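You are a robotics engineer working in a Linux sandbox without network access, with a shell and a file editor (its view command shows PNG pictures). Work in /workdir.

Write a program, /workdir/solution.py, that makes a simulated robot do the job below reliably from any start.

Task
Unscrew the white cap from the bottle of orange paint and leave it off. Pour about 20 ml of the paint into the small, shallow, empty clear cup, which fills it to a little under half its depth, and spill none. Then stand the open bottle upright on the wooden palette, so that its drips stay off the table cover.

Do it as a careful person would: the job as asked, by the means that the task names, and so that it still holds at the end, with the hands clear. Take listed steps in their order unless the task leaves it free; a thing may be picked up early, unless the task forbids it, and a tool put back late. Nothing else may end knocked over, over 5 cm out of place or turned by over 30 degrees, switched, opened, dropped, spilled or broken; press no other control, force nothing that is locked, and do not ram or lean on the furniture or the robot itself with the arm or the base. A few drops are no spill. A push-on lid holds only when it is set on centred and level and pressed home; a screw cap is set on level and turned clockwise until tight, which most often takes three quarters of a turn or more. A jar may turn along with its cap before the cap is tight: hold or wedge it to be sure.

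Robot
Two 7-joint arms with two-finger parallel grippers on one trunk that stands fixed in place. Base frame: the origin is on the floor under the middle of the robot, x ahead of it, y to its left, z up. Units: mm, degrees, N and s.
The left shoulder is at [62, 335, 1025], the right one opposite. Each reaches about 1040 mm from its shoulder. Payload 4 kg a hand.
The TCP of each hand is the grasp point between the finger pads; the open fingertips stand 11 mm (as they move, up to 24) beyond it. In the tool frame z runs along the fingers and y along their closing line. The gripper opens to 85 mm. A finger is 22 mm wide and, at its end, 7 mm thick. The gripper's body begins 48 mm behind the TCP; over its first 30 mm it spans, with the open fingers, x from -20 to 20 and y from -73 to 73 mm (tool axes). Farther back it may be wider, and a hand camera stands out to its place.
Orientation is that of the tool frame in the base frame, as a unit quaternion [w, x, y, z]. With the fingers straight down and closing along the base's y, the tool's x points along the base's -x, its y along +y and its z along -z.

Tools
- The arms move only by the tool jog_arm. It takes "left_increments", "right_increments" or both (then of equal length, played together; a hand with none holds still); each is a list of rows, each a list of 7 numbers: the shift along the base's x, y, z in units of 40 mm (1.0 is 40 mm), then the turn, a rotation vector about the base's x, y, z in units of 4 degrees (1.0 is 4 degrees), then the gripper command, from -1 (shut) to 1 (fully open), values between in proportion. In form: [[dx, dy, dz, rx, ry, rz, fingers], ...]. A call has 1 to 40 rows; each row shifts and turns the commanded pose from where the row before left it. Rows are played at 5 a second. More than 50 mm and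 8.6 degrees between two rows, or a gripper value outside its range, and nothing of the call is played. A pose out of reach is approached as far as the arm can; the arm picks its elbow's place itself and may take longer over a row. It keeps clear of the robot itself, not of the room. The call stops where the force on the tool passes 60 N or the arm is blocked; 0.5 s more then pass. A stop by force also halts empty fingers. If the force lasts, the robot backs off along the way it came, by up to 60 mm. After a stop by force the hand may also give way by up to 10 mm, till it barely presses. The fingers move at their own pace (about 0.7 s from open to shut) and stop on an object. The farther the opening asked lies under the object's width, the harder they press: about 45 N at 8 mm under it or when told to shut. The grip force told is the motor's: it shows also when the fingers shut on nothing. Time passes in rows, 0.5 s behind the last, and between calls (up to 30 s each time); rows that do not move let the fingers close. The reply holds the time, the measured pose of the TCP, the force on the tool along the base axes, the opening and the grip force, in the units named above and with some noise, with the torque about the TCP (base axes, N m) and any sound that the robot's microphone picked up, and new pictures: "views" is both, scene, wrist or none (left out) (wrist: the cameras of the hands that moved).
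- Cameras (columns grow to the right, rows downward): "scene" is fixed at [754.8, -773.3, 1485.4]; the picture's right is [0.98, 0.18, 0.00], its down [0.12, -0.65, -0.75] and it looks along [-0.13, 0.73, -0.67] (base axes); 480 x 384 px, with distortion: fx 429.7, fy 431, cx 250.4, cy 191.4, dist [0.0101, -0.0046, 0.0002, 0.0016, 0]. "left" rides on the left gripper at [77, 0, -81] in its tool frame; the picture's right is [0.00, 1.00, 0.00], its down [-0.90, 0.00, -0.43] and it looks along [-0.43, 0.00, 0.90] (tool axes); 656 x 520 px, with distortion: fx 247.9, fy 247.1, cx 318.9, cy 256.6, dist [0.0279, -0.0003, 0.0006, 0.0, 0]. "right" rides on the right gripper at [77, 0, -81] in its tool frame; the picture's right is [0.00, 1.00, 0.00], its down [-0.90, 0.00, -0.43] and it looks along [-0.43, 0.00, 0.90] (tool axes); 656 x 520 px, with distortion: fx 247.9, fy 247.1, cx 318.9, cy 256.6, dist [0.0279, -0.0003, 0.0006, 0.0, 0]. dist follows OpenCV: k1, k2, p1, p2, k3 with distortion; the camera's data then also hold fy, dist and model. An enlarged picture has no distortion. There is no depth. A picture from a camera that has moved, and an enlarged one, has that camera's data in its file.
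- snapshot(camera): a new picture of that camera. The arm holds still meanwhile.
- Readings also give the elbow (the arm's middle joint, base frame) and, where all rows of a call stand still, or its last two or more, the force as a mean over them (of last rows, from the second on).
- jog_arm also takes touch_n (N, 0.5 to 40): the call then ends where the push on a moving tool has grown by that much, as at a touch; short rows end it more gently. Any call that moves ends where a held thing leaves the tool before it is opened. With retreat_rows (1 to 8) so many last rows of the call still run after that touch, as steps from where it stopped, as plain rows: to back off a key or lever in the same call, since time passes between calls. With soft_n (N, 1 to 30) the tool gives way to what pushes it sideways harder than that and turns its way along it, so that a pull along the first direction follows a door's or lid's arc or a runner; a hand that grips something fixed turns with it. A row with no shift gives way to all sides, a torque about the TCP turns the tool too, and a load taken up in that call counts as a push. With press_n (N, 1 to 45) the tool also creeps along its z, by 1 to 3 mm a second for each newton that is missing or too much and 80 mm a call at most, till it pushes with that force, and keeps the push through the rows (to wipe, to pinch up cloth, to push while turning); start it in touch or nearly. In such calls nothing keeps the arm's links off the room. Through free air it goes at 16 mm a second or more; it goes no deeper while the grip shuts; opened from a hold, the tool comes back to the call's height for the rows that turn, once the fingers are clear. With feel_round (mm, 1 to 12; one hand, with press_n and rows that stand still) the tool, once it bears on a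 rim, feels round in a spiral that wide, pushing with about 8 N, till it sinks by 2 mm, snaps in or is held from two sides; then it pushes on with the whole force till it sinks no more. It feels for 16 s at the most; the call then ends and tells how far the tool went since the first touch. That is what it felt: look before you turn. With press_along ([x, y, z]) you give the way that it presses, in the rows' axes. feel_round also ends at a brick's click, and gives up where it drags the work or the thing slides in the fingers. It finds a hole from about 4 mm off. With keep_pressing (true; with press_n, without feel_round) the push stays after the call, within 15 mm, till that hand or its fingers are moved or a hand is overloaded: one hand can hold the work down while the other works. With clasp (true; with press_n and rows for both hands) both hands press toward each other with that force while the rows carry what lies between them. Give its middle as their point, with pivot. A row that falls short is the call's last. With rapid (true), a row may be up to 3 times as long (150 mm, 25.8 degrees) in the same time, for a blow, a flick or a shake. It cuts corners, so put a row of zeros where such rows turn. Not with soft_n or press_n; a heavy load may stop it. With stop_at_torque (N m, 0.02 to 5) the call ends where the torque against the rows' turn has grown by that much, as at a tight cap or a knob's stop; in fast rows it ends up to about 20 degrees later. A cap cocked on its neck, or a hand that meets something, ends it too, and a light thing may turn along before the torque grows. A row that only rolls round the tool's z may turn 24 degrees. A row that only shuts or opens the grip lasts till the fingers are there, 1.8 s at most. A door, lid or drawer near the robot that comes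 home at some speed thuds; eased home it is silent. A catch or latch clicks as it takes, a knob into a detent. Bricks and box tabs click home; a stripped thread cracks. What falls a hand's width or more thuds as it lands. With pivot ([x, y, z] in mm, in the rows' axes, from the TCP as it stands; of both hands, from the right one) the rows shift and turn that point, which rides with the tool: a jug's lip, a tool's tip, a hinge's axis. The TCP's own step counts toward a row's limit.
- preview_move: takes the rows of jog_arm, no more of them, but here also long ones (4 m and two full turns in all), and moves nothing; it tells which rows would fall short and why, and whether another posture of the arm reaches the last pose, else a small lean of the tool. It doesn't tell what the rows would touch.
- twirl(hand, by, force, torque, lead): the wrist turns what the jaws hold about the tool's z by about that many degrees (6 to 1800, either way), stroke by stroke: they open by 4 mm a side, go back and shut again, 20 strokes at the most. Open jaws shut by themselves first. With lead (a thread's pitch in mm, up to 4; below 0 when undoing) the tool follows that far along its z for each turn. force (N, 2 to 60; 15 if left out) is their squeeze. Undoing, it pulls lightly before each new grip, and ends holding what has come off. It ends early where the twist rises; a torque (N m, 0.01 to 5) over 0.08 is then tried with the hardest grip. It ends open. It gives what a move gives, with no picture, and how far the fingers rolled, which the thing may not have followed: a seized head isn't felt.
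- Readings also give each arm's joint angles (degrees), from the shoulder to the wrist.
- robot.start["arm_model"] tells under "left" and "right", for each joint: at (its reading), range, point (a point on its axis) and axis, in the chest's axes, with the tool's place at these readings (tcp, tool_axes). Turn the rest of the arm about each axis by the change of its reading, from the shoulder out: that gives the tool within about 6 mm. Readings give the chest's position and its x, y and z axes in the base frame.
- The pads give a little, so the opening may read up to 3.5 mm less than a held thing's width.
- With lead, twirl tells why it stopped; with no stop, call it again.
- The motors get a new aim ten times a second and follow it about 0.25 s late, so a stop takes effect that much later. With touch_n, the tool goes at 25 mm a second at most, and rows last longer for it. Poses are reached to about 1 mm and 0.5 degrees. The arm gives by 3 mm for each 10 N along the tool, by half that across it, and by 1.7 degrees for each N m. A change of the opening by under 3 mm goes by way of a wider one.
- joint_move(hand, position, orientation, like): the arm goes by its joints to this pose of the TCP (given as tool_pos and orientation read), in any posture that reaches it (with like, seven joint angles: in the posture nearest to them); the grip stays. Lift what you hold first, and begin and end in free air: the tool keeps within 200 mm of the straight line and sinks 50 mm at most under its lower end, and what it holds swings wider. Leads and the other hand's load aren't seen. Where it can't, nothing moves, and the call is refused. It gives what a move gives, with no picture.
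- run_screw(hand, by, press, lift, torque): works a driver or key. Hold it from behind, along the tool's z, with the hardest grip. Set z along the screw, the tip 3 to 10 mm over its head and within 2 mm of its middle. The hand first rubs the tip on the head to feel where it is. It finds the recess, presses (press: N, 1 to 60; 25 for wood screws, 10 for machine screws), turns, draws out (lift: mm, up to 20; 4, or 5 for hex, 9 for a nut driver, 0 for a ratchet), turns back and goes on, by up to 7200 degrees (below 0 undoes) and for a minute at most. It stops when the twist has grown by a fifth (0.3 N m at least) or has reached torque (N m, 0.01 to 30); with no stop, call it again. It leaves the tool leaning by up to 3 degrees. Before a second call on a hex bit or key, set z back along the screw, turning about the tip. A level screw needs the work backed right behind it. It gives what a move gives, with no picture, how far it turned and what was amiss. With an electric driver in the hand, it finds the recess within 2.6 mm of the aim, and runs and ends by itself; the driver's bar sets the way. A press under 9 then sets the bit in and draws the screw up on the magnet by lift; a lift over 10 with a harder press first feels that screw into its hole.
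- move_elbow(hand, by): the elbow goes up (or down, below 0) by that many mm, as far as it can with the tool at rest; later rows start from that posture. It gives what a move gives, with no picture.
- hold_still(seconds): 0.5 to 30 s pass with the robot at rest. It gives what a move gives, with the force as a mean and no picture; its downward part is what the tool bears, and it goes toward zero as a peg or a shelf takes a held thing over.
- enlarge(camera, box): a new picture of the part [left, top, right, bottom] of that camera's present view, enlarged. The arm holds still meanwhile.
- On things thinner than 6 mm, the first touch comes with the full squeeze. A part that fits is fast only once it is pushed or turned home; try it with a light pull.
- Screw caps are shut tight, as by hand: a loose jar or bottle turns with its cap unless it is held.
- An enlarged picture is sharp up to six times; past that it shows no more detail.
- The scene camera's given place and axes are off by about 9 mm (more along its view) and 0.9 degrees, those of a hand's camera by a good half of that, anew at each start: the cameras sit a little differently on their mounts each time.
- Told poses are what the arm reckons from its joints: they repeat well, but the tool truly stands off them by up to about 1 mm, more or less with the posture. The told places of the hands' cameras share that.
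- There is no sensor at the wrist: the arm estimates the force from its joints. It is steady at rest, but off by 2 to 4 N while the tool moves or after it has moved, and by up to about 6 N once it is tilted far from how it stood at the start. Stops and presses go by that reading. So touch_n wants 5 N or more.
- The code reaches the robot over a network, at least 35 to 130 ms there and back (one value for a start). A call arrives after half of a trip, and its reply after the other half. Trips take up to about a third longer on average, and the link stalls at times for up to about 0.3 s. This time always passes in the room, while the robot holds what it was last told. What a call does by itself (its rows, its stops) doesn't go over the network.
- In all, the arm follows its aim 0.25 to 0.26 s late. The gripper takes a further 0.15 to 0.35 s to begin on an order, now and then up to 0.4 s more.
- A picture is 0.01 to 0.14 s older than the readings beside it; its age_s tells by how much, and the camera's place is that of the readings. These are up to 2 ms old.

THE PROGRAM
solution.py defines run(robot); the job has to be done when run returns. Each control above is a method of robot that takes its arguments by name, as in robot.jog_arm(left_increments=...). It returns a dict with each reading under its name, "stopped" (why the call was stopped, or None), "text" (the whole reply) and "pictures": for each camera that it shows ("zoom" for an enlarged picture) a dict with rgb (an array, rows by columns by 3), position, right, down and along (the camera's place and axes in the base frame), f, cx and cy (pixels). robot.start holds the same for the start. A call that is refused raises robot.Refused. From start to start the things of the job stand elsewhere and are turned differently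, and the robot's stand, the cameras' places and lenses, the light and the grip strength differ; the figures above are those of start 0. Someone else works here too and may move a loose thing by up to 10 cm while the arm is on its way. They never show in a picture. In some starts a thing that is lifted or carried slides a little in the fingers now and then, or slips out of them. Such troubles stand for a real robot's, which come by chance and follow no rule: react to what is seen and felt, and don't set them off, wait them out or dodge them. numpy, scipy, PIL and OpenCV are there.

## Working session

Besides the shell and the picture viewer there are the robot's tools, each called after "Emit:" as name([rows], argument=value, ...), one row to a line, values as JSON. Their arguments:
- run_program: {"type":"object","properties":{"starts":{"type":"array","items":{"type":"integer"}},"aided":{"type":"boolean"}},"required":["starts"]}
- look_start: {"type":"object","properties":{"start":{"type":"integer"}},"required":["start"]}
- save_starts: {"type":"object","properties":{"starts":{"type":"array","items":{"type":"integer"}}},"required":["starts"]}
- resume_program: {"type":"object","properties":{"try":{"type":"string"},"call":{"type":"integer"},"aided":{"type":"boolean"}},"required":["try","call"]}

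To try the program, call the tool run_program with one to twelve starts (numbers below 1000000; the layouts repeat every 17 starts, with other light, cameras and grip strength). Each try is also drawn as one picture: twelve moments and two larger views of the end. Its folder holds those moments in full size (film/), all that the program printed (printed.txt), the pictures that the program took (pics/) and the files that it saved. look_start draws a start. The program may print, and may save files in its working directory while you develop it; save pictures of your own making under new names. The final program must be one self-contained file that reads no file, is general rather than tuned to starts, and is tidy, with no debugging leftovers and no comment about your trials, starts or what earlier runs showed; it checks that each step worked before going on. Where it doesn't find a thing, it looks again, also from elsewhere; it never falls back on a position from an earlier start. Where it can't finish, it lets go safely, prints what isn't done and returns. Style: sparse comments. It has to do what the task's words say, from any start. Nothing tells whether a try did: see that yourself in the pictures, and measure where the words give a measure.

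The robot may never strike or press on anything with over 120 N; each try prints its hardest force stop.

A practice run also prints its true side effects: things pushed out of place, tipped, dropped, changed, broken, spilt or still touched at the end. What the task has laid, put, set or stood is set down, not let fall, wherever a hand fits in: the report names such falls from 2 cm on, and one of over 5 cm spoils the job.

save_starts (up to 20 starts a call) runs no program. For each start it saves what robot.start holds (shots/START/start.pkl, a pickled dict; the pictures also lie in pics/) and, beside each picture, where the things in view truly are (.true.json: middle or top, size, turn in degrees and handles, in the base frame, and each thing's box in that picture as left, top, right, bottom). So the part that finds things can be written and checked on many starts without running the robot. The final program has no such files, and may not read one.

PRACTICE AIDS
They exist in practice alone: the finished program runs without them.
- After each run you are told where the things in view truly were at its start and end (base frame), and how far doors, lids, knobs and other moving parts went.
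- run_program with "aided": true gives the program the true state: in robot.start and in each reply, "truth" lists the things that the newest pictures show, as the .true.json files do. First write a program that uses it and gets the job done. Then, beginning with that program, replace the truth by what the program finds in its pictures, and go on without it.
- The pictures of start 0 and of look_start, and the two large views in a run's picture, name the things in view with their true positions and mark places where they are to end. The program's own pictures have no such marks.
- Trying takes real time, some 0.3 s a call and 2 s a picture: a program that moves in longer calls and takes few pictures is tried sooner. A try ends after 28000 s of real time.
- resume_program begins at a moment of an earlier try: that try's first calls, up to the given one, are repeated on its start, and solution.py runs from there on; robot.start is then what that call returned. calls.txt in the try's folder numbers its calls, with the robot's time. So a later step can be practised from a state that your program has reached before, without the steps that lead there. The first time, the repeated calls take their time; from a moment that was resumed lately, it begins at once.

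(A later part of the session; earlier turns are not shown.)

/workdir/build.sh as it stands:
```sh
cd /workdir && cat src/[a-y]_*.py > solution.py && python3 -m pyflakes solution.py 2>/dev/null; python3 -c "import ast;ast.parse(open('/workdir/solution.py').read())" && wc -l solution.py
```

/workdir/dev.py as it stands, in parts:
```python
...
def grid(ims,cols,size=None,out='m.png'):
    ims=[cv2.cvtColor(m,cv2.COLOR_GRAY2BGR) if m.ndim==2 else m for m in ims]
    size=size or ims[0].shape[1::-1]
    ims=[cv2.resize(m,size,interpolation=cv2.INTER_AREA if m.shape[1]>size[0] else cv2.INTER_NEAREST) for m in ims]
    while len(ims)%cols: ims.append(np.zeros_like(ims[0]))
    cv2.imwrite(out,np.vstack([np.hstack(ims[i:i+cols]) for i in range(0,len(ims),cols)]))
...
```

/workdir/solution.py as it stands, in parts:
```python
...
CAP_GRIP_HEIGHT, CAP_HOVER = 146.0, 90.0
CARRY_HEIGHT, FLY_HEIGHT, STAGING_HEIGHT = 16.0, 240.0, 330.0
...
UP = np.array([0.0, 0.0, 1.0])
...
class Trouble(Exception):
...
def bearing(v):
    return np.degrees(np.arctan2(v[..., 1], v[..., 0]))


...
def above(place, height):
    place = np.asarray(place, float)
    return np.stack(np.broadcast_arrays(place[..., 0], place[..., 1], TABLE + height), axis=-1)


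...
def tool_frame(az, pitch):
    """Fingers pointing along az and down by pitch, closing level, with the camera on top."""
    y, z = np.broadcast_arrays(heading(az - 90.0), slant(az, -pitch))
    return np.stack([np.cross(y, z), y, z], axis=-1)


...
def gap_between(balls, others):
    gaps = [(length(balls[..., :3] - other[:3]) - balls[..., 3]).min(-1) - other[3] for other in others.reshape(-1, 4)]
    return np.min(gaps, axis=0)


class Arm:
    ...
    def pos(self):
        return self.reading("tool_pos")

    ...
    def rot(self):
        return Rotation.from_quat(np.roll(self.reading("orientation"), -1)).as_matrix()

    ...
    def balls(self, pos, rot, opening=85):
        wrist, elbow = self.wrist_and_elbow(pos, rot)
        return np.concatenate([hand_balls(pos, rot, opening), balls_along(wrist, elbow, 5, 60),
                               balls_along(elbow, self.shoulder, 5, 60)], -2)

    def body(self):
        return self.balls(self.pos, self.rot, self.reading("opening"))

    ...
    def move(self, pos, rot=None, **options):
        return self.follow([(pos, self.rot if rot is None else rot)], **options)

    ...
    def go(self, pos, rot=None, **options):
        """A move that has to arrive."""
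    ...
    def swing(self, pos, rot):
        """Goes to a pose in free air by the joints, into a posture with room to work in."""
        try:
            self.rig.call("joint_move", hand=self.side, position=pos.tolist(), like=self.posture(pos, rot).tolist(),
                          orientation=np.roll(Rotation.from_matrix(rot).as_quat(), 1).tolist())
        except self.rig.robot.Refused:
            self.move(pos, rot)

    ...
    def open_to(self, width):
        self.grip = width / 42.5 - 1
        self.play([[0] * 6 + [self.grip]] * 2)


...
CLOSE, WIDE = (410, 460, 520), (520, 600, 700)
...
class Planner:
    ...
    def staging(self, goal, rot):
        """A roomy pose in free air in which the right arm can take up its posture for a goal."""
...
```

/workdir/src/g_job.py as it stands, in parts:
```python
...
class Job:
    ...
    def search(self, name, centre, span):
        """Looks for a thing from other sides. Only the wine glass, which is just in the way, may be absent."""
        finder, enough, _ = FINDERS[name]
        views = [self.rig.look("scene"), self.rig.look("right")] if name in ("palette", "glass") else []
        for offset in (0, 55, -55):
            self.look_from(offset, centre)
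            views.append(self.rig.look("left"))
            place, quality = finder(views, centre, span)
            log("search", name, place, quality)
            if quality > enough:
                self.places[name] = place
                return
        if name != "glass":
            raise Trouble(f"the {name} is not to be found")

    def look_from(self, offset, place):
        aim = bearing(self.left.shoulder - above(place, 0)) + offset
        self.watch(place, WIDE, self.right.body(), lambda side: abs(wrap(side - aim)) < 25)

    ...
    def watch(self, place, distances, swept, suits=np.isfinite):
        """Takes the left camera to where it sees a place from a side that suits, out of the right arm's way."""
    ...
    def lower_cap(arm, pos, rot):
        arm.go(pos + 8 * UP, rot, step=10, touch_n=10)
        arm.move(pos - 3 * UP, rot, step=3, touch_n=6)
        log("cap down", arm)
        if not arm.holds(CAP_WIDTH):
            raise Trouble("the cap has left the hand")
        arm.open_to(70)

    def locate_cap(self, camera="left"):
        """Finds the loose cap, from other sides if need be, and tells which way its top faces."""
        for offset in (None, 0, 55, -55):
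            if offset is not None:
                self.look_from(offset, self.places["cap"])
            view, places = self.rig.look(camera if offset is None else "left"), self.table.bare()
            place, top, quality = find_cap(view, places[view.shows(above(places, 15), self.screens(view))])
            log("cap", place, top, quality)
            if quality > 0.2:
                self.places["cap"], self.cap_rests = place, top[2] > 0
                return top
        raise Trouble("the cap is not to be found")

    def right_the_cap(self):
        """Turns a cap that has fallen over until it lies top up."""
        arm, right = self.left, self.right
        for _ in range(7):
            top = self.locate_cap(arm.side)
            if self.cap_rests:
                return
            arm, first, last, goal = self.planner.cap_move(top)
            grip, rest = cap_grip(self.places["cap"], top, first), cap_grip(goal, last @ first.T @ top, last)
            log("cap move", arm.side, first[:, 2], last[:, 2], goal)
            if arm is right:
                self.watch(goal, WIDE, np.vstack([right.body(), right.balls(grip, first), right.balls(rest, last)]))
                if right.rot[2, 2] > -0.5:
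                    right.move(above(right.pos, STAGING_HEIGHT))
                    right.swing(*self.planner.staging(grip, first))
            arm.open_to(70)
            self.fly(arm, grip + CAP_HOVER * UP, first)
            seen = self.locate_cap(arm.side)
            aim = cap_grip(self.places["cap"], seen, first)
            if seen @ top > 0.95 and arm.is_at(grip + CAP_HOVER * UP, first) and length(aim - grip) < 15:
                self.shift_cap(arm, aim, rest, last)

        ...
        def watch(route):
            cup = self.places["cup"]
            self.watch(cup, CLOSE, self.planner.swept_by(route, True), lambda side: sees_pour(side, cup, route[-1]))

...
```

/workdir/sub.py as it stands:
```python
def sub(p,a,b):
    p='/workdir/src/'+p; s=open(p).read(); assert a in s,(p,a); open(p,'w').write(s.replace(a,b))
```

```bash
cd /workdir && grep -v "relook\|seat\|pour " runs/031_start2001/log.txt | cut -c1-230
```

```text
2 cap face -0.56 0.02
2 cap [527.2, -294.9] [-0.0, -0.0, -1.0] 0.35
2 cap move right [0.1, -0.8, -0.5] [-0.1, 0.5, -0.8] [527.2, -294.9]
2 watch 50.83 40.00
3 fly [l t=288 p=[ 168.  -57. 1052.] j=[  57.   19.  -71.  128. -102.  -82.   45.] F=[ 0. -1. -2.] op=85.2 ez=1424]
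7 fly [r t=305 p=[ 525. -282.  874.] j=[  30.   52.  -10.   91.   56.   83. -150.] F=[ 0.  2. -2.] op=70.4 ez=1288]
8 cap face -0.55 0.03
8 cap [525.9, -294.2] [-0.0, -0.0, -1.0] 0.32
11 cap gripped [r t=312 p=[ 524. -282.  784.] j=[  30.   62.   -9.   90.   58.   78. -157.] F=[ 0.  2. -4.] op=48.4 ez=1226]
13 fly [r t=318 p=[ 528. -297.  887.] j=[-42.  51. -50.  88.   5.  62. -80.] F=[-0. -0.  0.] op=48.0 ez=1293]
15 STOP jog_arm stopped in row 4 (right hand): the force on the tool changed by as much as was asked; the commanded pose now lies on the row's line, as far along as the tool got
15 cap down [r t=324 p=[ 528. -296.  798.] j=[-40.  59. -46.  91.   9.  52. -77.] F=[0. 2. 1.] op=48.0 ez=1245]
19 cap face 0.39 0.25
19 cap [590.3, -63.6] [0.0, 0.0, 1.0] 0.19
19 watch 50.83 40.00
20 cap face 0.15 0.09
20 cap [534.5, -279.9] [-0.2, 1.0, 0.0] 0.17
20 watch 40.00 40.00
21 SWING [l t=332 p=[ 167.  -57. 1052.] j=[  57.   19.  -71.  128. -102.  -82.   45.] F=[-2. -0. -2.] op=85.2 ez=1424] [33.7, -176.7, 1116.7]
24 go failed [l t=334 p=[ 167.  -57. 1052.] j=[  57.   19.  -71.  128. -102.  -82.   45.] F=[-0. -0. -2.] op=85.2 ez=1424] [33.7, -176.7, 1116.7] time: 333.8
left_tool_pos: [166.7, -57.4, 1052.3]
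left_orientation: [0.139, 0.837, -0.252, 0.464]
left_force: [-0.4, -0.5, -1.6]
left_torque: [0.01, -0.23, 0.11]
left_opening: 85.2
left_grasp_force: 0.0
left_joint angles: [56.8, 19.4, -70.7, 127.9, -101.7, -82.2, 45.0]
left_elbow: [141.2, 223.1, 142
24 watch 29.65 40.00
25 SWING [l t=335 p=[ 167.  -57. 1052.] j=[  57.   19.  -71.  128. -102.  -82.   45.] F=[-1. -1. -2.] op=85.2 ez=1424] [151.3, -205.1, 1232.2]
28 go failed [l t=337 p=[ 167.  -57. 1052.] j=[  57.   19.  -71.  128. -102.  -82.   45.] F=[-1. -0. -2.] op=85.2 ez=1424] [151.3, -205.1, 1232.2] time: 337.0
left_tool_pos: [166.7, -57.4, 1052.3]
left_orientation: [0.139, 0.837, -0.252, 0.464]
left_force: [-0.8, -0.5, -1.7]
left_torque: [0.0, -0.33, 0.1]
left_opening: 85.2
left_grasp_force: 0.2
left_joint angles: [56.8, 19.4, -70.7, 127.9, -101.7, -82.2, 45.0]
left_elbow: [141.2, 223.1, 1423.
28 watch 50.83 40.00
29 cap face 0.17 0.11
29 cap [533.8, -279.9] [-0.2, 1.0, 0.0] 0.19
29 watch 55.00 40.00
30 fly [l t=346 p=[ 547.    7. 1084.] j=[160. -39. 124.  77. -10.  61.  73.] F=[-1. -2.  1.] op=85.2 ez=1356]
31 cap face 0.17 0.12
31 cap [530.0, -281.3] [-0.3, 1.0, 0.0] 0.23
31 cap move right [0.2, -0.8, -0.5] [-0.1, 0.5, -0.8] [530.0, -281.3]
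31 watch 49.75 40.00
32 fly [l t=349 p=[ 603.   39. 1086.] j=[173. -47. 130.  48.   4.  87.  74.] F=[-1.  0.  1.] op=85.2 ez=1314]
34 fly [r t=354 p=[ 525. -262.  884.] j=[  32.   50.  -11.   93.   57.   82. -149.] F=[ 2.  1. -4.] op=70.8 ez=1298]
35 cap face 0.20 0.16
35 cap [528.6, -281.1] [-0.2, 1.0, 0.0] 0.32
38 cap gripped [r t=361 p=[ 524. -262.  793.] j=[  33.   60.   -9.   92.   60.   76. -157.] F=[ 1.  0. -3.] op=49.2 ez=1236]
40 fly [r t=368 p=[ 532. -289.  878.] j=[-35.  49. -39.  85.  -3.  64. -69.] F=[ 1. -1.  0.] op=49.2 ez=1304]
42 STOP jog_arm stopped in row 5 (right hand): the force on the tool changed by as much as was asked; the commanded pose now lies on the row's line, as far along as the tool got
42 cap down [r t=374 p=[ 532. -289.  789.] j=[-33.  57. -35.  89.  -2.  54. -65.] F=[ 0. -1.  0.] op=49.2 ez=1258]
46 cap face 0.07 0.07
46 cap [530.3, -279.3] [0.0, 0.0, 1.0] 0.19
46 watch 57.50 40.00
47 fly [l t=382 p=[ 444.    2. 1084.] j=[144. -15. 114. 109. -30.  38.  67.] F=[-2. -2.  1.] op=85.2 ez=1433]
48 cap face 0.13 0.06
48 cap [528.2, -273.6] [0.0, 1.0, 0.0] 0.26
48 cap move right [-0.0, -0.8, -0.5] [0.0, 0.5, -0.8] [528.2, -273.6]
48 watch 50.83 40.00
49 fly [l t=386 p=[ 409.  103. 1103.] j=[ 89. -14.  78. 120. -45.  47.  91.] F=[-2. -2. -0.] op=85.2 ez=1435]
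51 fly [r t=391 p=[ 529. -253.  883.] j=[  31.   57.   -7.   75.   46.   94. -146.] F=[ 0.  2. -3.] op=70.0 ez=1257]
52 cap face 0.12 0.12
52 cap [530.6, -281.8] [0.0, 0.0, 1.0] 0.35
53 cap face 0.12 0.12
53 cap [530.9, -281.6] [0.0, 0.0, 1.0] 0.35
```

```bash
cd /workdir && python3 - <<'E'
from sub import sub
sub('g_job.py','''        arm.open_to(70)
        arm.go(above(arm.pos, 30 + CAP_HOVER), step=10)
        self.places["cap"] = arm.pos[:2]
''','''        arm.open_to(70)
        arm.go(above(arm.pos, 25 + CAP_HOVER), step=10)
        arm.move(above(arm.pos, 60 + CAP_HOVER), tool_frame(bearing(arm.rot[:, 1]) + 90, 90.0))
        self.places["cap"] = arm.pos[:2]
''')
sub('g_job.py','''                self.watch(goal, WIDE, np.vstack([right.body(), right.balls(grip, first), right.balls(rest, last)]))
                if right.rot[2, 2] > -0.5:
                    right.move(above(right.pos, STAGING_HEIGHT))
                    right.swing(*self.planner.staging(grip, first))
''','''                swept = np.vstack([right.body(), right.balls(grip, first), right.balls(rest, last)])
                if gap_between(self.left.body(), swept) < 60:
                    self.watch(goal, CLOSE + WIDE, swept)
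                if right.rot[2, 2] > -0.5:
                    right.move(above(right.pos, STAGING_HEIGHT))
                    right.swing(*self.planner.staging(grip, first))
''')
sub('g_job.py','self.look_from(offset, centre)','self.look_from(offset, centre, WIDE)')
sub('g_job.py','self.look_from(offset, self.places["cap"])','self.look_from(offset, self.places["cap"], CLOSE)')
sub('g_job.py','def look_from(self, offset, place):','def look_from(self, offset, place, distances):')
sub('g_job.py','self.watch(place, WIDE, self.right.body(), lambda','self.watch(place, distances, self.right.body(), lambda')
E
cat > drop.py <<'E'


_lower = Job.lower_cap
def _drop(arm, pos, rot):
    if hasattr(arm.rig, "dropped"):
        return _lower(arm, pos, rot)
    arm.rig.dropped = True
    arm.move(pos + 130 * UP, tool_frame(bearing(rot[:, 1]) + 90, 40.0))
    arm.open_to(70); arm.open_to(0)
    arm.move(pos + 150 * UP, rot)
    raise Trouble("dropped")
Job.lower_cap = staticmethod(_drop)
E
sh build.sh; cat drop.py >> solution.py
```

```text
1614 solution.py
```

Emit:
run_program(starts=[4003,4004,4005,4007,4009,4010,4012,4013])

```text
start 4003: the program ran to its end; ended at 304 s after 237 calls; force stops 0; side effects: bottle orange/cap tipped; picture: runs/032_start4003/film.png
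truly, at the start (base frame, mm): paint bottle middle [835.0, -47.0, 829.0], turned -24.0 degrees; portion cup middle [698.0, 54.0, 775.0], turned -45.0 degrees; paint palette middle [756.0, -262.0, 762.0], turned -46.0 degrees; white wine glass middle [627.0, 213.0, 835.0], turned 135.0 degrees; round brush middle [501.0, 326.0, 828.0], turned -45.0 degrees; small rinse cup middle [524.0, 303.0, 790.0], turned 135.0 degrees; cup lid middle [717.0, 238.0, 789.0], turned 58.0 degrees; cup of black paint middle [717.0, 238.0, 774.0], turned 58.0 degrees
truly, at the end (base frame, mm): 
truly, parts that move: easel arm turns from 26 (shut) to 100 (open) degrees: 63 at the start, 63 to 63 on the way, 63 at the end
The cap has slipped out of the hand.
Trouble: the cap is not to be found
Not done: laying the cap down.

start 4004: the program ran to its end; ended at 321 s after 252 calls; force stops 0; side effects: none; picture: runs/032_start4004/film.png
truly, at the start (base frame, mm): paint bottle middle [933.0, -105.0, 829.0], turned -75.0 degrees; portion cup middle [647.0, -1.0, 775.0], turned 45.0 degrees; paint palette middle [841.0, -290.0, 762.0], turned 135.0 degrees; round brush middle [537.0, 291.0, 828.0], turned -45.0 degrees; white wine glass middle [662.0, 178.0, 835.0], turned 135.0 degrees; small rinse cup middle [559.0, 268.0, 790.0], turned 135.0 degrees; cup lid middle [753.0, 203.0, 789.0], turned 58.0 degrees; cup of black paint middle [753.0, 203.0, 774.0], turned 58.0 degrees; cup lid middle [793.0, 149.0, 784.0], turned 22.0 degrees
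truly, at the end (base frame, mm): paint bottle middle [840.0, -293.0, 833.0], turned -76.0 degrees; portion cup middle [647.0, -1.0, 775.0], turned 45.0 degrees; paint palette middle [841.0, -290.0, 762.0], turned 135.0 degrees; bottle cap middle [484.0, 54.0, 769.0], turned -36.0 degrees; round brush middle [537.0, 291.0, 828.0], turned -45.0 degrees; white wine glass middle [662.0, 178.0, 835.0], turned 135.0 degrees; small rinse cup middle [559.0, 268.0, 790.0], turned 135.0 degrees; cup lid middle [753.0, 203.0, 789.0], turned 58.0 degrees; cup of black paint middle [753.0, 203.0, 774.0], turned 58.0 degrees; cup lid middle [793.0, 149.0, 784.0], turned 22.0 degrees; small cup of black paint middle [793.0, 149.0, 771.0], turned 22.0 degrees; cup lid middle [705.0, 412.0, 791.0], turned -81.0 degrees; cup of lime paint middle [705.0, 412.0, 775.0], turned -81.0 degrees; cup lid middle [703.0, 563.0, 791.0], turned 81.0 degrees; cup of grey paint middle [703.0, 563.0, 775.0], turned 81.0 degrees
truly, parts that move: easel arm turns from 26 (shut) to 100 (open) degrees: 63 at the start, 63 to 63 on the way, 63 at the end; easel arm turns from 26 (shut) to 100 (open) degrees: 63 at the start, 63 to 63 on the way, 63 at the end; easel arm turns from 26 (shut) to 100 (open) degrees: 63 at the start, 63 to 63 on the way, 63 at the end
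The cap has slipped out of the hand.
Done: the cap is off, the cup holds about 19.9 ml and the bottle stands on the palette.

start 4005: the program ran to its end; ended at 302 s after 302 calls; force stops 0; side effects: none; picture: runs/032_start4005/film.png
truly, at the start (base frame, mm): paint bottle middle [554.0, -512.0, 829.0], turned -172.0 degrees; portion cup middle [510.0, -234.0, 775.0], turned 68.0 degrees; paint palette middle [366.0, -702.0, 762.0], turned 90.0 degrees; bottle cap middle [554.0, -512.0, 892.0], turned -172.0 degrees; round brush middle [585.0, -74.0, 828.0], turned -90.0 degrees; small rinse cup middle [585.0, -106.0, 790.0], turned 90.0 degrees; white wine glass middle [594.0, -243.0, 835.0], turned 90.0 degrees; sunset painting middle [815.0, -510.0, 1030.0], turned -89.0 degrees; cup lid middle [666.0, -356.0, 784.0], turned -23.0 degrees; table easel middle [813.0, -488.0, 960.0], turned -89.0 degrees; small cup of black paint middle [666.0, -356.0, 771.0], turned -23.0 degrees; cup lid middle [676.0, -289.0, 789.0], turned 13.0 degrees; cup lid middle [710.0, -500.0, 761.0], turned 91.0 degrees; cup of black paint middle [676.0, -289.0, 774.0], turned 13.0 degrees; cup lid middle [564.0, -757.0, 791.0], turned -25.0 degrees; cup lid middle [701.0, -579.0, 761.0], turned 132.0 degrees
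truly, at the end (base frame, mm): paint bottle middle [364.0, -704.0, 833.0], turned 177.0 degrees; portion cup middle [510.0, -234.0, 775.0], turned 68.0 degrees; paint palette middle [366.0, -702.0, 762.0], turned 90.0 degrees; cup lid middle [564.0, -757.0, 791.0], turned -25.0 degrees; cup of mauve paint middle [564.0, -757.0, 775.0], turned -25.0 degrees
truly, parts that move: easel arm turns from 26 (shut) to 100 (open) degrees: 63 at the start, 63 to 63 on the way, 63 at the end
The cap has slipped out of the hand.
Done: the cap is off, the cup holds about 20.4 ml and the bottle stands on the palette.

start 4007: the program ran to its end; ended at 275 s after 246 calls; force stops 0; side effects: none; picture: runs/032_start4007/film.png
truly, at the start (base frame, mm): paint bottle middle [682.0, -449.0, 829.0], turned -6.0 degrees; portion cup middle [533.0, -378.0, 775.0], turned 48.0 degrees; paint palette middle [440.0, -700.0, 762.0], turned 90.0 degrees; bottle cap middle [682.0, -449.0, 892.0], turned -6.0 degrees; round brush middle [635.0, -74.0, 828.0], turned -90.0 degrees; small rinse cup middle [635.0, -106.0, 790.0], turned 90.0 degrees; white wine glass middle [644.0, -243.0, 835.0], turned 90.0 degrees; sunset painting middle [865.0, -510.0, 1030.0], turned -89.0 degrees
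truly, at the end (base frame, mm): paint bottle middle [438.0, -702.0, 833.0], turned -6.0 degrees; portion cup middle [533.0, -378.0, 775.0], turned 47.0 degrees; paint palette middle [440.0, -700.0, 762.0], turned 90.0 degrees; white wine glass middle [644.0, -243.0, 835.0], turned 90.0 degrees; cup lid middle [614.0, -757.0, 791.0], turned -25.0 degrees; cup of mauve paint middle [614.0, -757.0, 775.0], turned -25.0 degrees; round brush middle [635.0, -74.0, 828.0], turned -90.0 degrees; bottle cap middle [564.0, -114.0, 769.0], turned -75.0 degrees; small rinse cup middle [635.0, -106.0, 790.0], turned 90.0 degrees; cup lid middle [726.0, -289.0, 789.0], turned 13.0 degrees; cup lid middle [716.0, -356.0, 784.0], turned -23.0 degrees; cup of black paint middle [726.0, -289.0, 774.0], turned 13.0 degrees; small cup of black paint middle [716.0, -356.0, 771.0], turned -23.0 degrees; table easel middle [863.0, -488.0, 960.0], turned -89.0 degrees; sunset painting middle [865.0, -510.0, 1030.0], turned -89.0 degrees; cup lid middle [760.0, -500.0, 761.0], turned 91.0 degrees
truly, parts that move: easel arm turns from 26 (shut) to 100 (open) degrees: 63 at the start, 63 to 63 on the way, 63 at the end
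The cap has slipped out of the hand.
Done: the cap is off, the cup holds about 19.4 ml and the bottle stands on the palette.

start 4009: the program ran to its end; ended at 383 s after 300 calls; force stops 0; side effects: none; picture: runs/032_start4009/film.png
truly, at the start (base frame, mm): 
truly, at the end (base frame, mm): 
truly, parts that move: easel arm turns from 26 (shut) to 100 (open) degrees: 63 at the start, 63 to 63 on the way, 63 at the end
The cap has slipped out of the hand.
Done: the cap is off, the cup holds about 19.2 ml and the bottle stands on the palette.

start 4010: the program ran to its end; ended at 236 s after 214 calls; force stops 0; side effects: bottle orange/cap tipped; picture: runs/032_start4010/film.png
truly, at the start (base frame, mm): paint bottle middle [718.0, 112.0, 829.0], turned 56.0 degrees; portion cup middle [849.0, 56.0, 775.0], turned -139.0 degrees; paint palette middle [819.0, -276.0, 762.0], turned 133.0 degrees; round brush middle [572.0, 326.0, 828.0], turned -45.0 degrees; bottle cap middle [718.0, 112.0, 892.0], turned 56.0 degrees; small rinse cup middle [595.0, 303.0, 790.0], turned 135.0 degrees; white wine glass middle [698.0, 213.0, 835.0], turned 135.0 degrees
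truly, at the end (base frame, mm): paint bottle middle [821.0, -280.0, 833.0], turned -14.0 degrees; portion cup middle [849.0, 56.0, 775.0], turned -139.0 degrees; paint palette middle [819.0, -276.0, 762.0], turned 133.0 degrees; round brush middle [572.0, 326.0, 828.0], turned -45.0 degrees; cup lid middle [1040.0, -171.0, 791.0], turned 20.0 degrees; small rinse cup middle [595.0, 303.0, 790.0], turned 135.0 degrees; cup of mauve paint middle [1040.0, -171.0, 775.0], turned 20.0 degrees; white wine glass middle [698.0, 213.0, 835.0], turned 135.0 degrees; bottle cap middle [649.0, 183.0, 769.0], turned -6.0 degrees
truly, parts that move: easel arm turns from 26 (shut) to 100 (open) degrees: 63 at the start, 63 to 63 on the way, 63 at the end; easel arm turns from 26 (shut) to 100 (open) degrees: 63 at the start, 63 to 63 on the way, 63 at the end; easel arm turns from 26 (shut) to 100 (open) degrees: 63 at the start, 63 to 63 on the way, 63 at the end
The cap has slipped out of the hand.
Trouble: there is no room to right the cap
Not done: laying the cap down.

start 4012: the program ran to its end; ended at 280 s after 245 calls; force stops 0; side effects: bottle orange/cap tipped; picture: runs/032_start4012/film.png
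truly, at the start (base frame, mm): paint bottle middle [880.0, -79.0, 829.0], turned -34.0 degrees; portion cup middle [791.0, -3.0, 775.0], turned -156.0 degrees; paint palette middle [754.0, -315.0, 762.0], turned -47.0 degrees; white wine glass middle [592.0, 178.0, 835.0], turned 135.0 degrees; round brush middle [466.0, 291.0, 828.0], turned -45.0 degrees; small rinse cup middle [489.0, 268.0, 790.0], turned 135.0 degrees; cup lid middle [682.0, 203.0, 789.0], turned 58.0 degrees; cup of black paint middle [682.0, 203.0, 774.0], turned 58.0 degrees; cup lid middle [723.0, 149.0, 784.0], turned 22.0 degrees; small cup of black paint middle [723.0, 149.0, 771.0], turned 22.0 degrees; easel arm middle [849.0, 260.0, 1079.0], turned to 63.0 degrees (shut 26.0, open 100.0)
truly, at the end (base frame, mm): paint bottle middle [753.0, -312.0, 833.0], turned -65.0 degrees; portion cup middle [791.0, -3.0, 775.0], turned -156.0 degrees; paint palette middle [754.0, -315.0, 762.0], turned -47.0 degrees; cup lid middle [633.0, 563.0, 791.0], turned 81.0 degrees; cup lid middle [634.0, 412.0, 791.0], turned -81.0 degrees; cup of grey paint middle [633.0, 563.0, 775.0], turned 81.0 degrees; round brush middle [466.0, 291.0, 828.0], turned -45.0 degrees; cup of lime paint middle [634.0, 412.0, 775.0], turned -81.0 degrees; cup lid middle [714.0, 486.0, 791.0], turned 8.0 degrees; cup of navy paint middle [714.0, 486.0, 775.0], turned 8.0 degrees; small rinse cup middle [489.0, 268.0, 790.0], turned 135.0 degrees; cup lid middle [934.0, -207.0, 791.0], turned 20.0 degrees; cup of mauve paint middle [934.0, -207.0, 775.0], turned 20.0 degrees; bottle cap middle [546.0, 229.0, 769.0], turned 66.0 degrees; easel arm middle [842.0, 396.0, 1083.0], turned to 63.0 degrees (shut 26.0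, open 100.0); white wine glass middle [592.0, 178.0, 835.0], turned 135.0 degrees
truly, parts that move: easel arm turns from 26 (shut) to 100 (open) degrees: 63 at the start, 63 to 63 on the way, 63 at the end; easel arm turns from 26 (shut) to 100 (open) degrees: 63 at the start, 63 to 63 on the way, 63 at the end; easel arm turns from 26 (shut) to 100 (open) degrees: 63 at the start, 63 to 63 on the way, 63 at the end
The cap has slipped out of the hand.
Trouble: the cap is not to be found
Not done: laying the cap down.

start 4013: the program ran to its end; ended at 243 s after 212 calls; force stops 0; side effects: bottle orange/cap tipped; picture: runs/032_start4013/film.png
truly, at the start (base frame, mm): 
truly, at the end (base frame, mm): paint bottle middle [806.0, -258.0, 833.0], turned 152.0 degrees; portion cup middle [705.0, 95.0, 775.0], turned -175.0 degrees; paint palette middle [806.0, -255.0, 762.0], turned 135.0 degrees; white wine glass middle [627.0, 213.0, 835.0], turned 135.0 degrees; bottle cap middle [589.0, 137.0, 769.0], turned -160.0 degrees; cup lid middle [969.0, -171.0, 791.0], turned 20.0 degrees; cup of mauve paint middle [969.0, -171.0, 775.0], turned 20.0 degrees; round brush middle [501.0, 326.0, 828.0], turned -45.0 degrees; small rinse cup middle [524.0, 303.0, 790.0], turned 135.0 degrees; cup lid middle [717.0, 238.0, 789.0], turned 58.0 degrees; cup lid middle [758.0, 184.0, 784.0], turned 22.0 degrees; cup of black paint middle [717.0, 238.0, 774.0], turned 58.0 degrees; small cup of black paint middle [758.0, 184.0, 771.0], turned 22.0 degrees; cup lid middle [997.0, 3.0, 761.0], turned -119.0 degrees; cup lid middle [941.0, 51.0, 761.0], turned 177.0 degrees
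truly, parts that move: easel arm turns from 26 (shut) to 100 (open) degrees: 63 at the start, 63 to 63 on the way, 63 at the end
The cap has slipped out of the hand.
Trouble: there is no room to right the cap
Not done: laying the cap down.
```

```bash
cd /workdir && for d in runs/032_*; do echo == $d; grep -E "^[0-9]+ (cap |TROUBLE|NO ROOM|SWING|go failed|SLIP|MOVED)|Trouble" $d/log.txt | grep -v "cap face" | cut -c1-150; done
```

```text
== runs/032_start4003
77 cap [446.4, 136.0] [-0.0, -0.0, -1.0] 0.34
210 cap [446.4, 135.1] [-0.0, -0.0, -1.0] 0.25
210 cap move right [-0.6, 0.5, -0.5] [0.4, -0.4, -0.8] [446.4, 135.1]
215 cap [447.9, 137.5] [-0.0, -0.0, -1.0] 0.34
218 cap gripped [r t=262 p=[457. 129. 784.] j=[ 25.  75.  -2.  50. -48.  87. 131.] F=[-2. -0.  1.] op=48.9 ez=1134]
222 cap down [r t=275 p=[446. 136. 797.] j=[80. 63. 31. 64.  5. 64. 76.] F=[0. 1. 2.] op=47.7 ez=1212]
227 cap [458.0, 129.8] [0.8, -0.6, -0.0] 0.18
228 SWING [l t=283 p=[ 542.  120. 1053.] j=[-35.  22. -42. 114. -69.  36. 115.] F=[ 1. -0. -2.] op=85.2 ez=1416] [215.1, 386.6, 1044.5]
231 cap [936.7, 435.3] [0.0, -1.0, -0.0] 0.16
233 cap [458.2, 128.1] [0.7, -0.7, -0.0] 0.11
235 cap [457.8, 127.1] [0.7, -0.7, -0.0] 0.10
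235 TROUBLE  1575, in run
    raise Trouble("the cap is not to be found")
<run_path>.Trouble: the cap is not to be found
== runs/032_start4004
83 cap [566.5, 105.1] [-0.0, -0.0, -1.0] 0.35
216 cap [526.2, 58.3] [0.8, -0.6, -0.0] 0.10
218 cap [569.1, 104.3] [-0.0, -0.0, -1.0] 0.25
218 cap move left [-0.0, 0.0, -1.0] [0.0, -0.0, -1.0] [450.1, 89.7]
222 cap [569.1, 103.6] [-0.0, -0.0, -1.0] 0.35
225 cap gripped [l t=259 p=[569. 104. 792.] j=[  -1.   60.  -50.   80. -132.  -62.  -57.] F=[ 0. -0. -0.] op=48.1 ez=1242]
230 cap down [l t=272 p=[450.  90. 788.] j=[  15.   43.  -25.  102. -153.  -41. -155.] F=[ 1. -1. -2.] op=47.6 ez=1335]
235 cap [450.5, 90.2] [-0.0, -0.0, -1.0] 0.34
235 cap move right [0.6, -0.5, -0.5] [-0.4, 0.4, -0.8] [450.5, 90.2]
242 cap [450.5, 87.2] [-0.0, -0.0, -1.0] 0.32
245 cap gripped [r t=307 p=[441.  96. 784.] j=[  72.   70.   -1.   64.   52.   82. -138.] F=[-2.  2.  0.] op=48.9 ez=1171]
248 go failed [r t=316 p=[450.  90. 852.] j=[ 13.  60. -41.  67.   2.  67. -79.] F=[ 1. -1.  0.] op=0.0 ez=1238] [451.4, 89.4, 805.1] time: 315.9
252 cap [484.8, 53.9] [0.0, 0.0, 1.0] 0.35
== runs/032_start4005
80 cap [495.6, -127.1] [0.0, 0.0, 1.0] 0.34
226 SWING [l t=254 p=[ 478. -108. 1088.] j=[  9.  24. -31.  88. -27.  43.  62.] F=[ 0. -2. -0.] op=85.1 ez=1409] [122.4, -372.5, 1229.6]
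229 go failed [l t=256 p=[ 478. -108. 1088.] j=[  9.  24. -31.  88. -27.  43.  62.] F=[ 1.  0. -0.] op=85.1 ez=1409] [122.4, -372.5, 1229.6] time: 255
230 SWING [l t=257 p=[ 478. -108. 1088.] j=[  9.  24. -31.  88. -27.  43.  62.] F=[1. 0. 0.] op=85.1 ez=1409] [-39.4, -433.1, 1124.9]
233 go failed [l t=259 p=[ 478. -108. 1088.] j=[  9.  24. -31.  88. -27.  43.  62.] F=[ 1. -0. -0.] op=85.1 ez=1409] [-39.4, -433.1, 1124.9] time: 259
234 SWING [l t=260 p=[ 478. -108. 1088.] j=[  9.  24. -31.  88. -27.  43.  62.] F=[ 1. -1. -1.] op=85.1 ez=1409] [323.1, -318.8, 1232.2]
== runs/032_start4007
92 cap [565.1, -113.1] [0.0, 0.0, 1.0] 0.35
== runs/032_start4009
35 SLIP
86 cap [406.1, 40.9] [-0.0, -0.0, -1.0] 0.35
136 SLIP
268 cap [407.8, 37.5] [-0.0, -0.0, -1.0] 0.24
268 cap move right [0.8, 0.0, -0.5] [-0.5, -0.0, -0.8] [407.8, 37.5]
273 cap [405.4, 41.3] [-0.0, -0.0, -1.0] 0.34
276 cap gripped [r t=332 p=[393.  42. 785.] j=[ 74.  56.  -6. 118. -82. -61.   8.] F=[-1.  2. -1.] op=48.7 ez=1264]
280 cap down [r t=345 p=[409.  37. 796.] j=[  16.   72.  -53.   59. -155.  -88.  123.] F=[-1. -2.  5.] op=48.7 ez=1156]
285 cap [393.1, 37.9] [-1.0, 0.1, -0.0] 0.23
285 cap move right [0.8, -0.1, -0.5] [-0.5, 0.0, -0.8] [393.1, 37.9]
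288 cap [394.6, 36.9] [-1.0, -0.0, -0.0] 0.34
291 cap gripped [r t=364 p=[376.  38. 792.] j=[ 68.  57. -19. 117. -86. -72.  11.] F=[-1.  1. -1.] op=49.3 ez=1258]
295 cap down [r t=376 p=[402.  38. 787.] j=[  14.   72.  -55.   64. -154.  -82.  119.] F=[-1.  0.  3.] op=48.7 ez=1157]
300 cap [396.3, 37.4] [0.0, 0.0, 1.0] 0.34
== runs/032_start4010
62 cap [650.3, 183.0] [-0.0, -0.0, -1.0] 0.34
209 cap [537.3, 134.3] [1.0, -0.3, -0.0] 0.11
212 cap [643.3, 183.0] [1.0, -0.1, 0.0] 0.29
212 TROUBLE  1409, in right_the_cap
    raise Trouble("there is no room to right the cap")
<run_path>.Trouble: there is no room to right the cap
== runs/032_start4012
80 cap [547.0, 229.9] [-0.0, -0.0, -1.0] 0.33
89 SLIP
236 cap [546.5, 223.6] [-0.8, 0.7, 0.0] 0.14
239 cap [556.0, 237.5] [0.0, 0.0, 1.0] 0.13
240 cap [548.7, 232.1] [-0.0, -0.0, -1.0] 0.14
243 cap [623.1, 85.6] [0.0, 0.0, 1.0] 0.14
243 TROUBLE  1575, in run
    raise Trouble("the cap is not to be found")
<run_path>.Trouble: the cap is not to be found
== runs/032_start4013
77 cap [591.2, 137.0] [-0.0, -0.0, -1.0] 0.34
210 cap [590.9, 137.6] [-0.0, -0.0, -1.0] 0.35
210 TROUBLE  1409, in right_the_cap
    raise Trouble("there is no room to right the cap")
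<run_path>.Trouble: there is no room to right the cap
```

```bash
cd /workdir && grep -v "seat\|pour " runs/032_start4005/log.txt | sed -n '/poured/,$p' | grep -v "^left_\|^right_\|^$\|relook glass" | cut -c1-210 | head -n 50; python3 - <<'E'
import glob,cv2
from dev import grid
fs=[f for f in sorted(glob.glob('runs/032_start4003/pics/*.png')) if 'zoom' not in f][-4:]+[f for f in sorted(glob.glob('runs/032_start4012/pics/*.png')) if 'zoom' not in f][-4:]
print(fs)
grid([cv2.imread(f) for f in fs],4,(480,380))
E
```

```text
225 poured 20.41
225 route [[458.0, -296.7, -40.0], [591.9, -523.0, -50.0], [615.9, -547.0, -30.0], [615.9, -559.0, -20.0], [364.7, -704.0, 30.0]]
225 watch 40.57 40.00
226 SWING [l t=254 p=[ 478. -108. 1088.] j=[  9.  24. -31.  88. -27.  43.  62.] F=[ 0. -2. -0.] op=85.1 ez=1409] [122.4, -372.5, 1229.6]
229 go failed [l t=256 p=[ 478. -108. 1088.] j=[  9.  24. -31.  88. -27.  43.  62.] F=[ 1.  0. -0.] op=85.1 ez=1409] [122.4, -372.5, 1229.6] time: 255.9
229 watch 0.82 40.00
230 SWING [l t=257 p=[ 478. -108. 1088.] j=[  9.  24. -31.  88. -27.  43.  62.] F=[1. 0. 0.] op=85.1 ez=1409] [-39.4, -433.1, 1124.9]
233 go failed [l t=259 p=[ 478. -108. 1088.] j=[  9.  24. -31.  88. -27.  43.  62.] F=[ 1. -0. -0.] op=85.1 ez=1409] [-39.4, -433.1, 1124.9] time: 259.1
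233 watch -5.22 40.00
234 SWING [l t=260 p=[ 478. -108. 1088.] j=[  9.  24. -31.  88. -27.  43.  62.] F=[ 1. -1. -1.] op=85.1 ez=1409] [323.1, -318.8, 1232.2]
235 fly [l t=263 p=[ 323. -319. 1233.] j=[ 58.  20.  -2.  72. -32.  39.  41.] F=[1. 1. 0.] op=85.1 ez=1420]
236   relook palette l [367.1, -702.8] 0.97 2.69
239   relook palette l [367.4, -702.7] 0.97 3.00
242   relook palette l [367.3, -702.7] 0.97 2.87
245   relook palette l [367.4, -702.7] 0.97 2.99
248   relook palette l [367.3, -702.8] 0.97 2.89
251   relook palette l [367.5, -702.5] 0.97 3.17
254   relook palette l [367.4, -702.9] 0.97 2.90
257   relook palette l [367.3, -702.8] 0.97 2.81
260   relook palette l [367.3, -702.7] 0.97 2.88
263   relook palette l [367.4, -702.6] 0.97 3.01
266   relook palette l [367.6, -703.7] 0.97 2.87
269   relook palette l [365.9, -735.7] 0.70 31.75
272   relook palette l [399.7, -654.0] 0.00 61.03
275   relook palette l [350.4, -594.7] 0.15 110.16
278   relook palette l [343.1, -618.5] 0.27 88.12
281   relook palette l [340.4, -625.8] 0.28 81.83
284   relook palette l [353.0, -633.2] 0.40 71.74
287   relook palette l [381.5, -659.0] 0.53 47.93
290 on palette 65.47 0.00
292 set down [r t=296 p=[ 362. -705.  838.] j=[ -80.   72.   10.   84.  110. -102.  -19.] F=[-3. -0.  1.] op=62.1 ez=1153]
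297 standing [367.3, -703.0] 0.61
300 on palette 107.52 0.00
['runs/032_start4003/pics/253_right.png', 'runs/032_start4003/pics/258_left.png', 'runs/032_start4003/pics/260_left.png', 'runs/032_start4003/pics/262_left.png', 'runs/032_start4012/pics/262_left.png', 'runs/032_start4012/pics/265_left.png', 'runs/032_start4012/pics/266_left.png', 'runs/032_start4012/pics/270_left.png']
```

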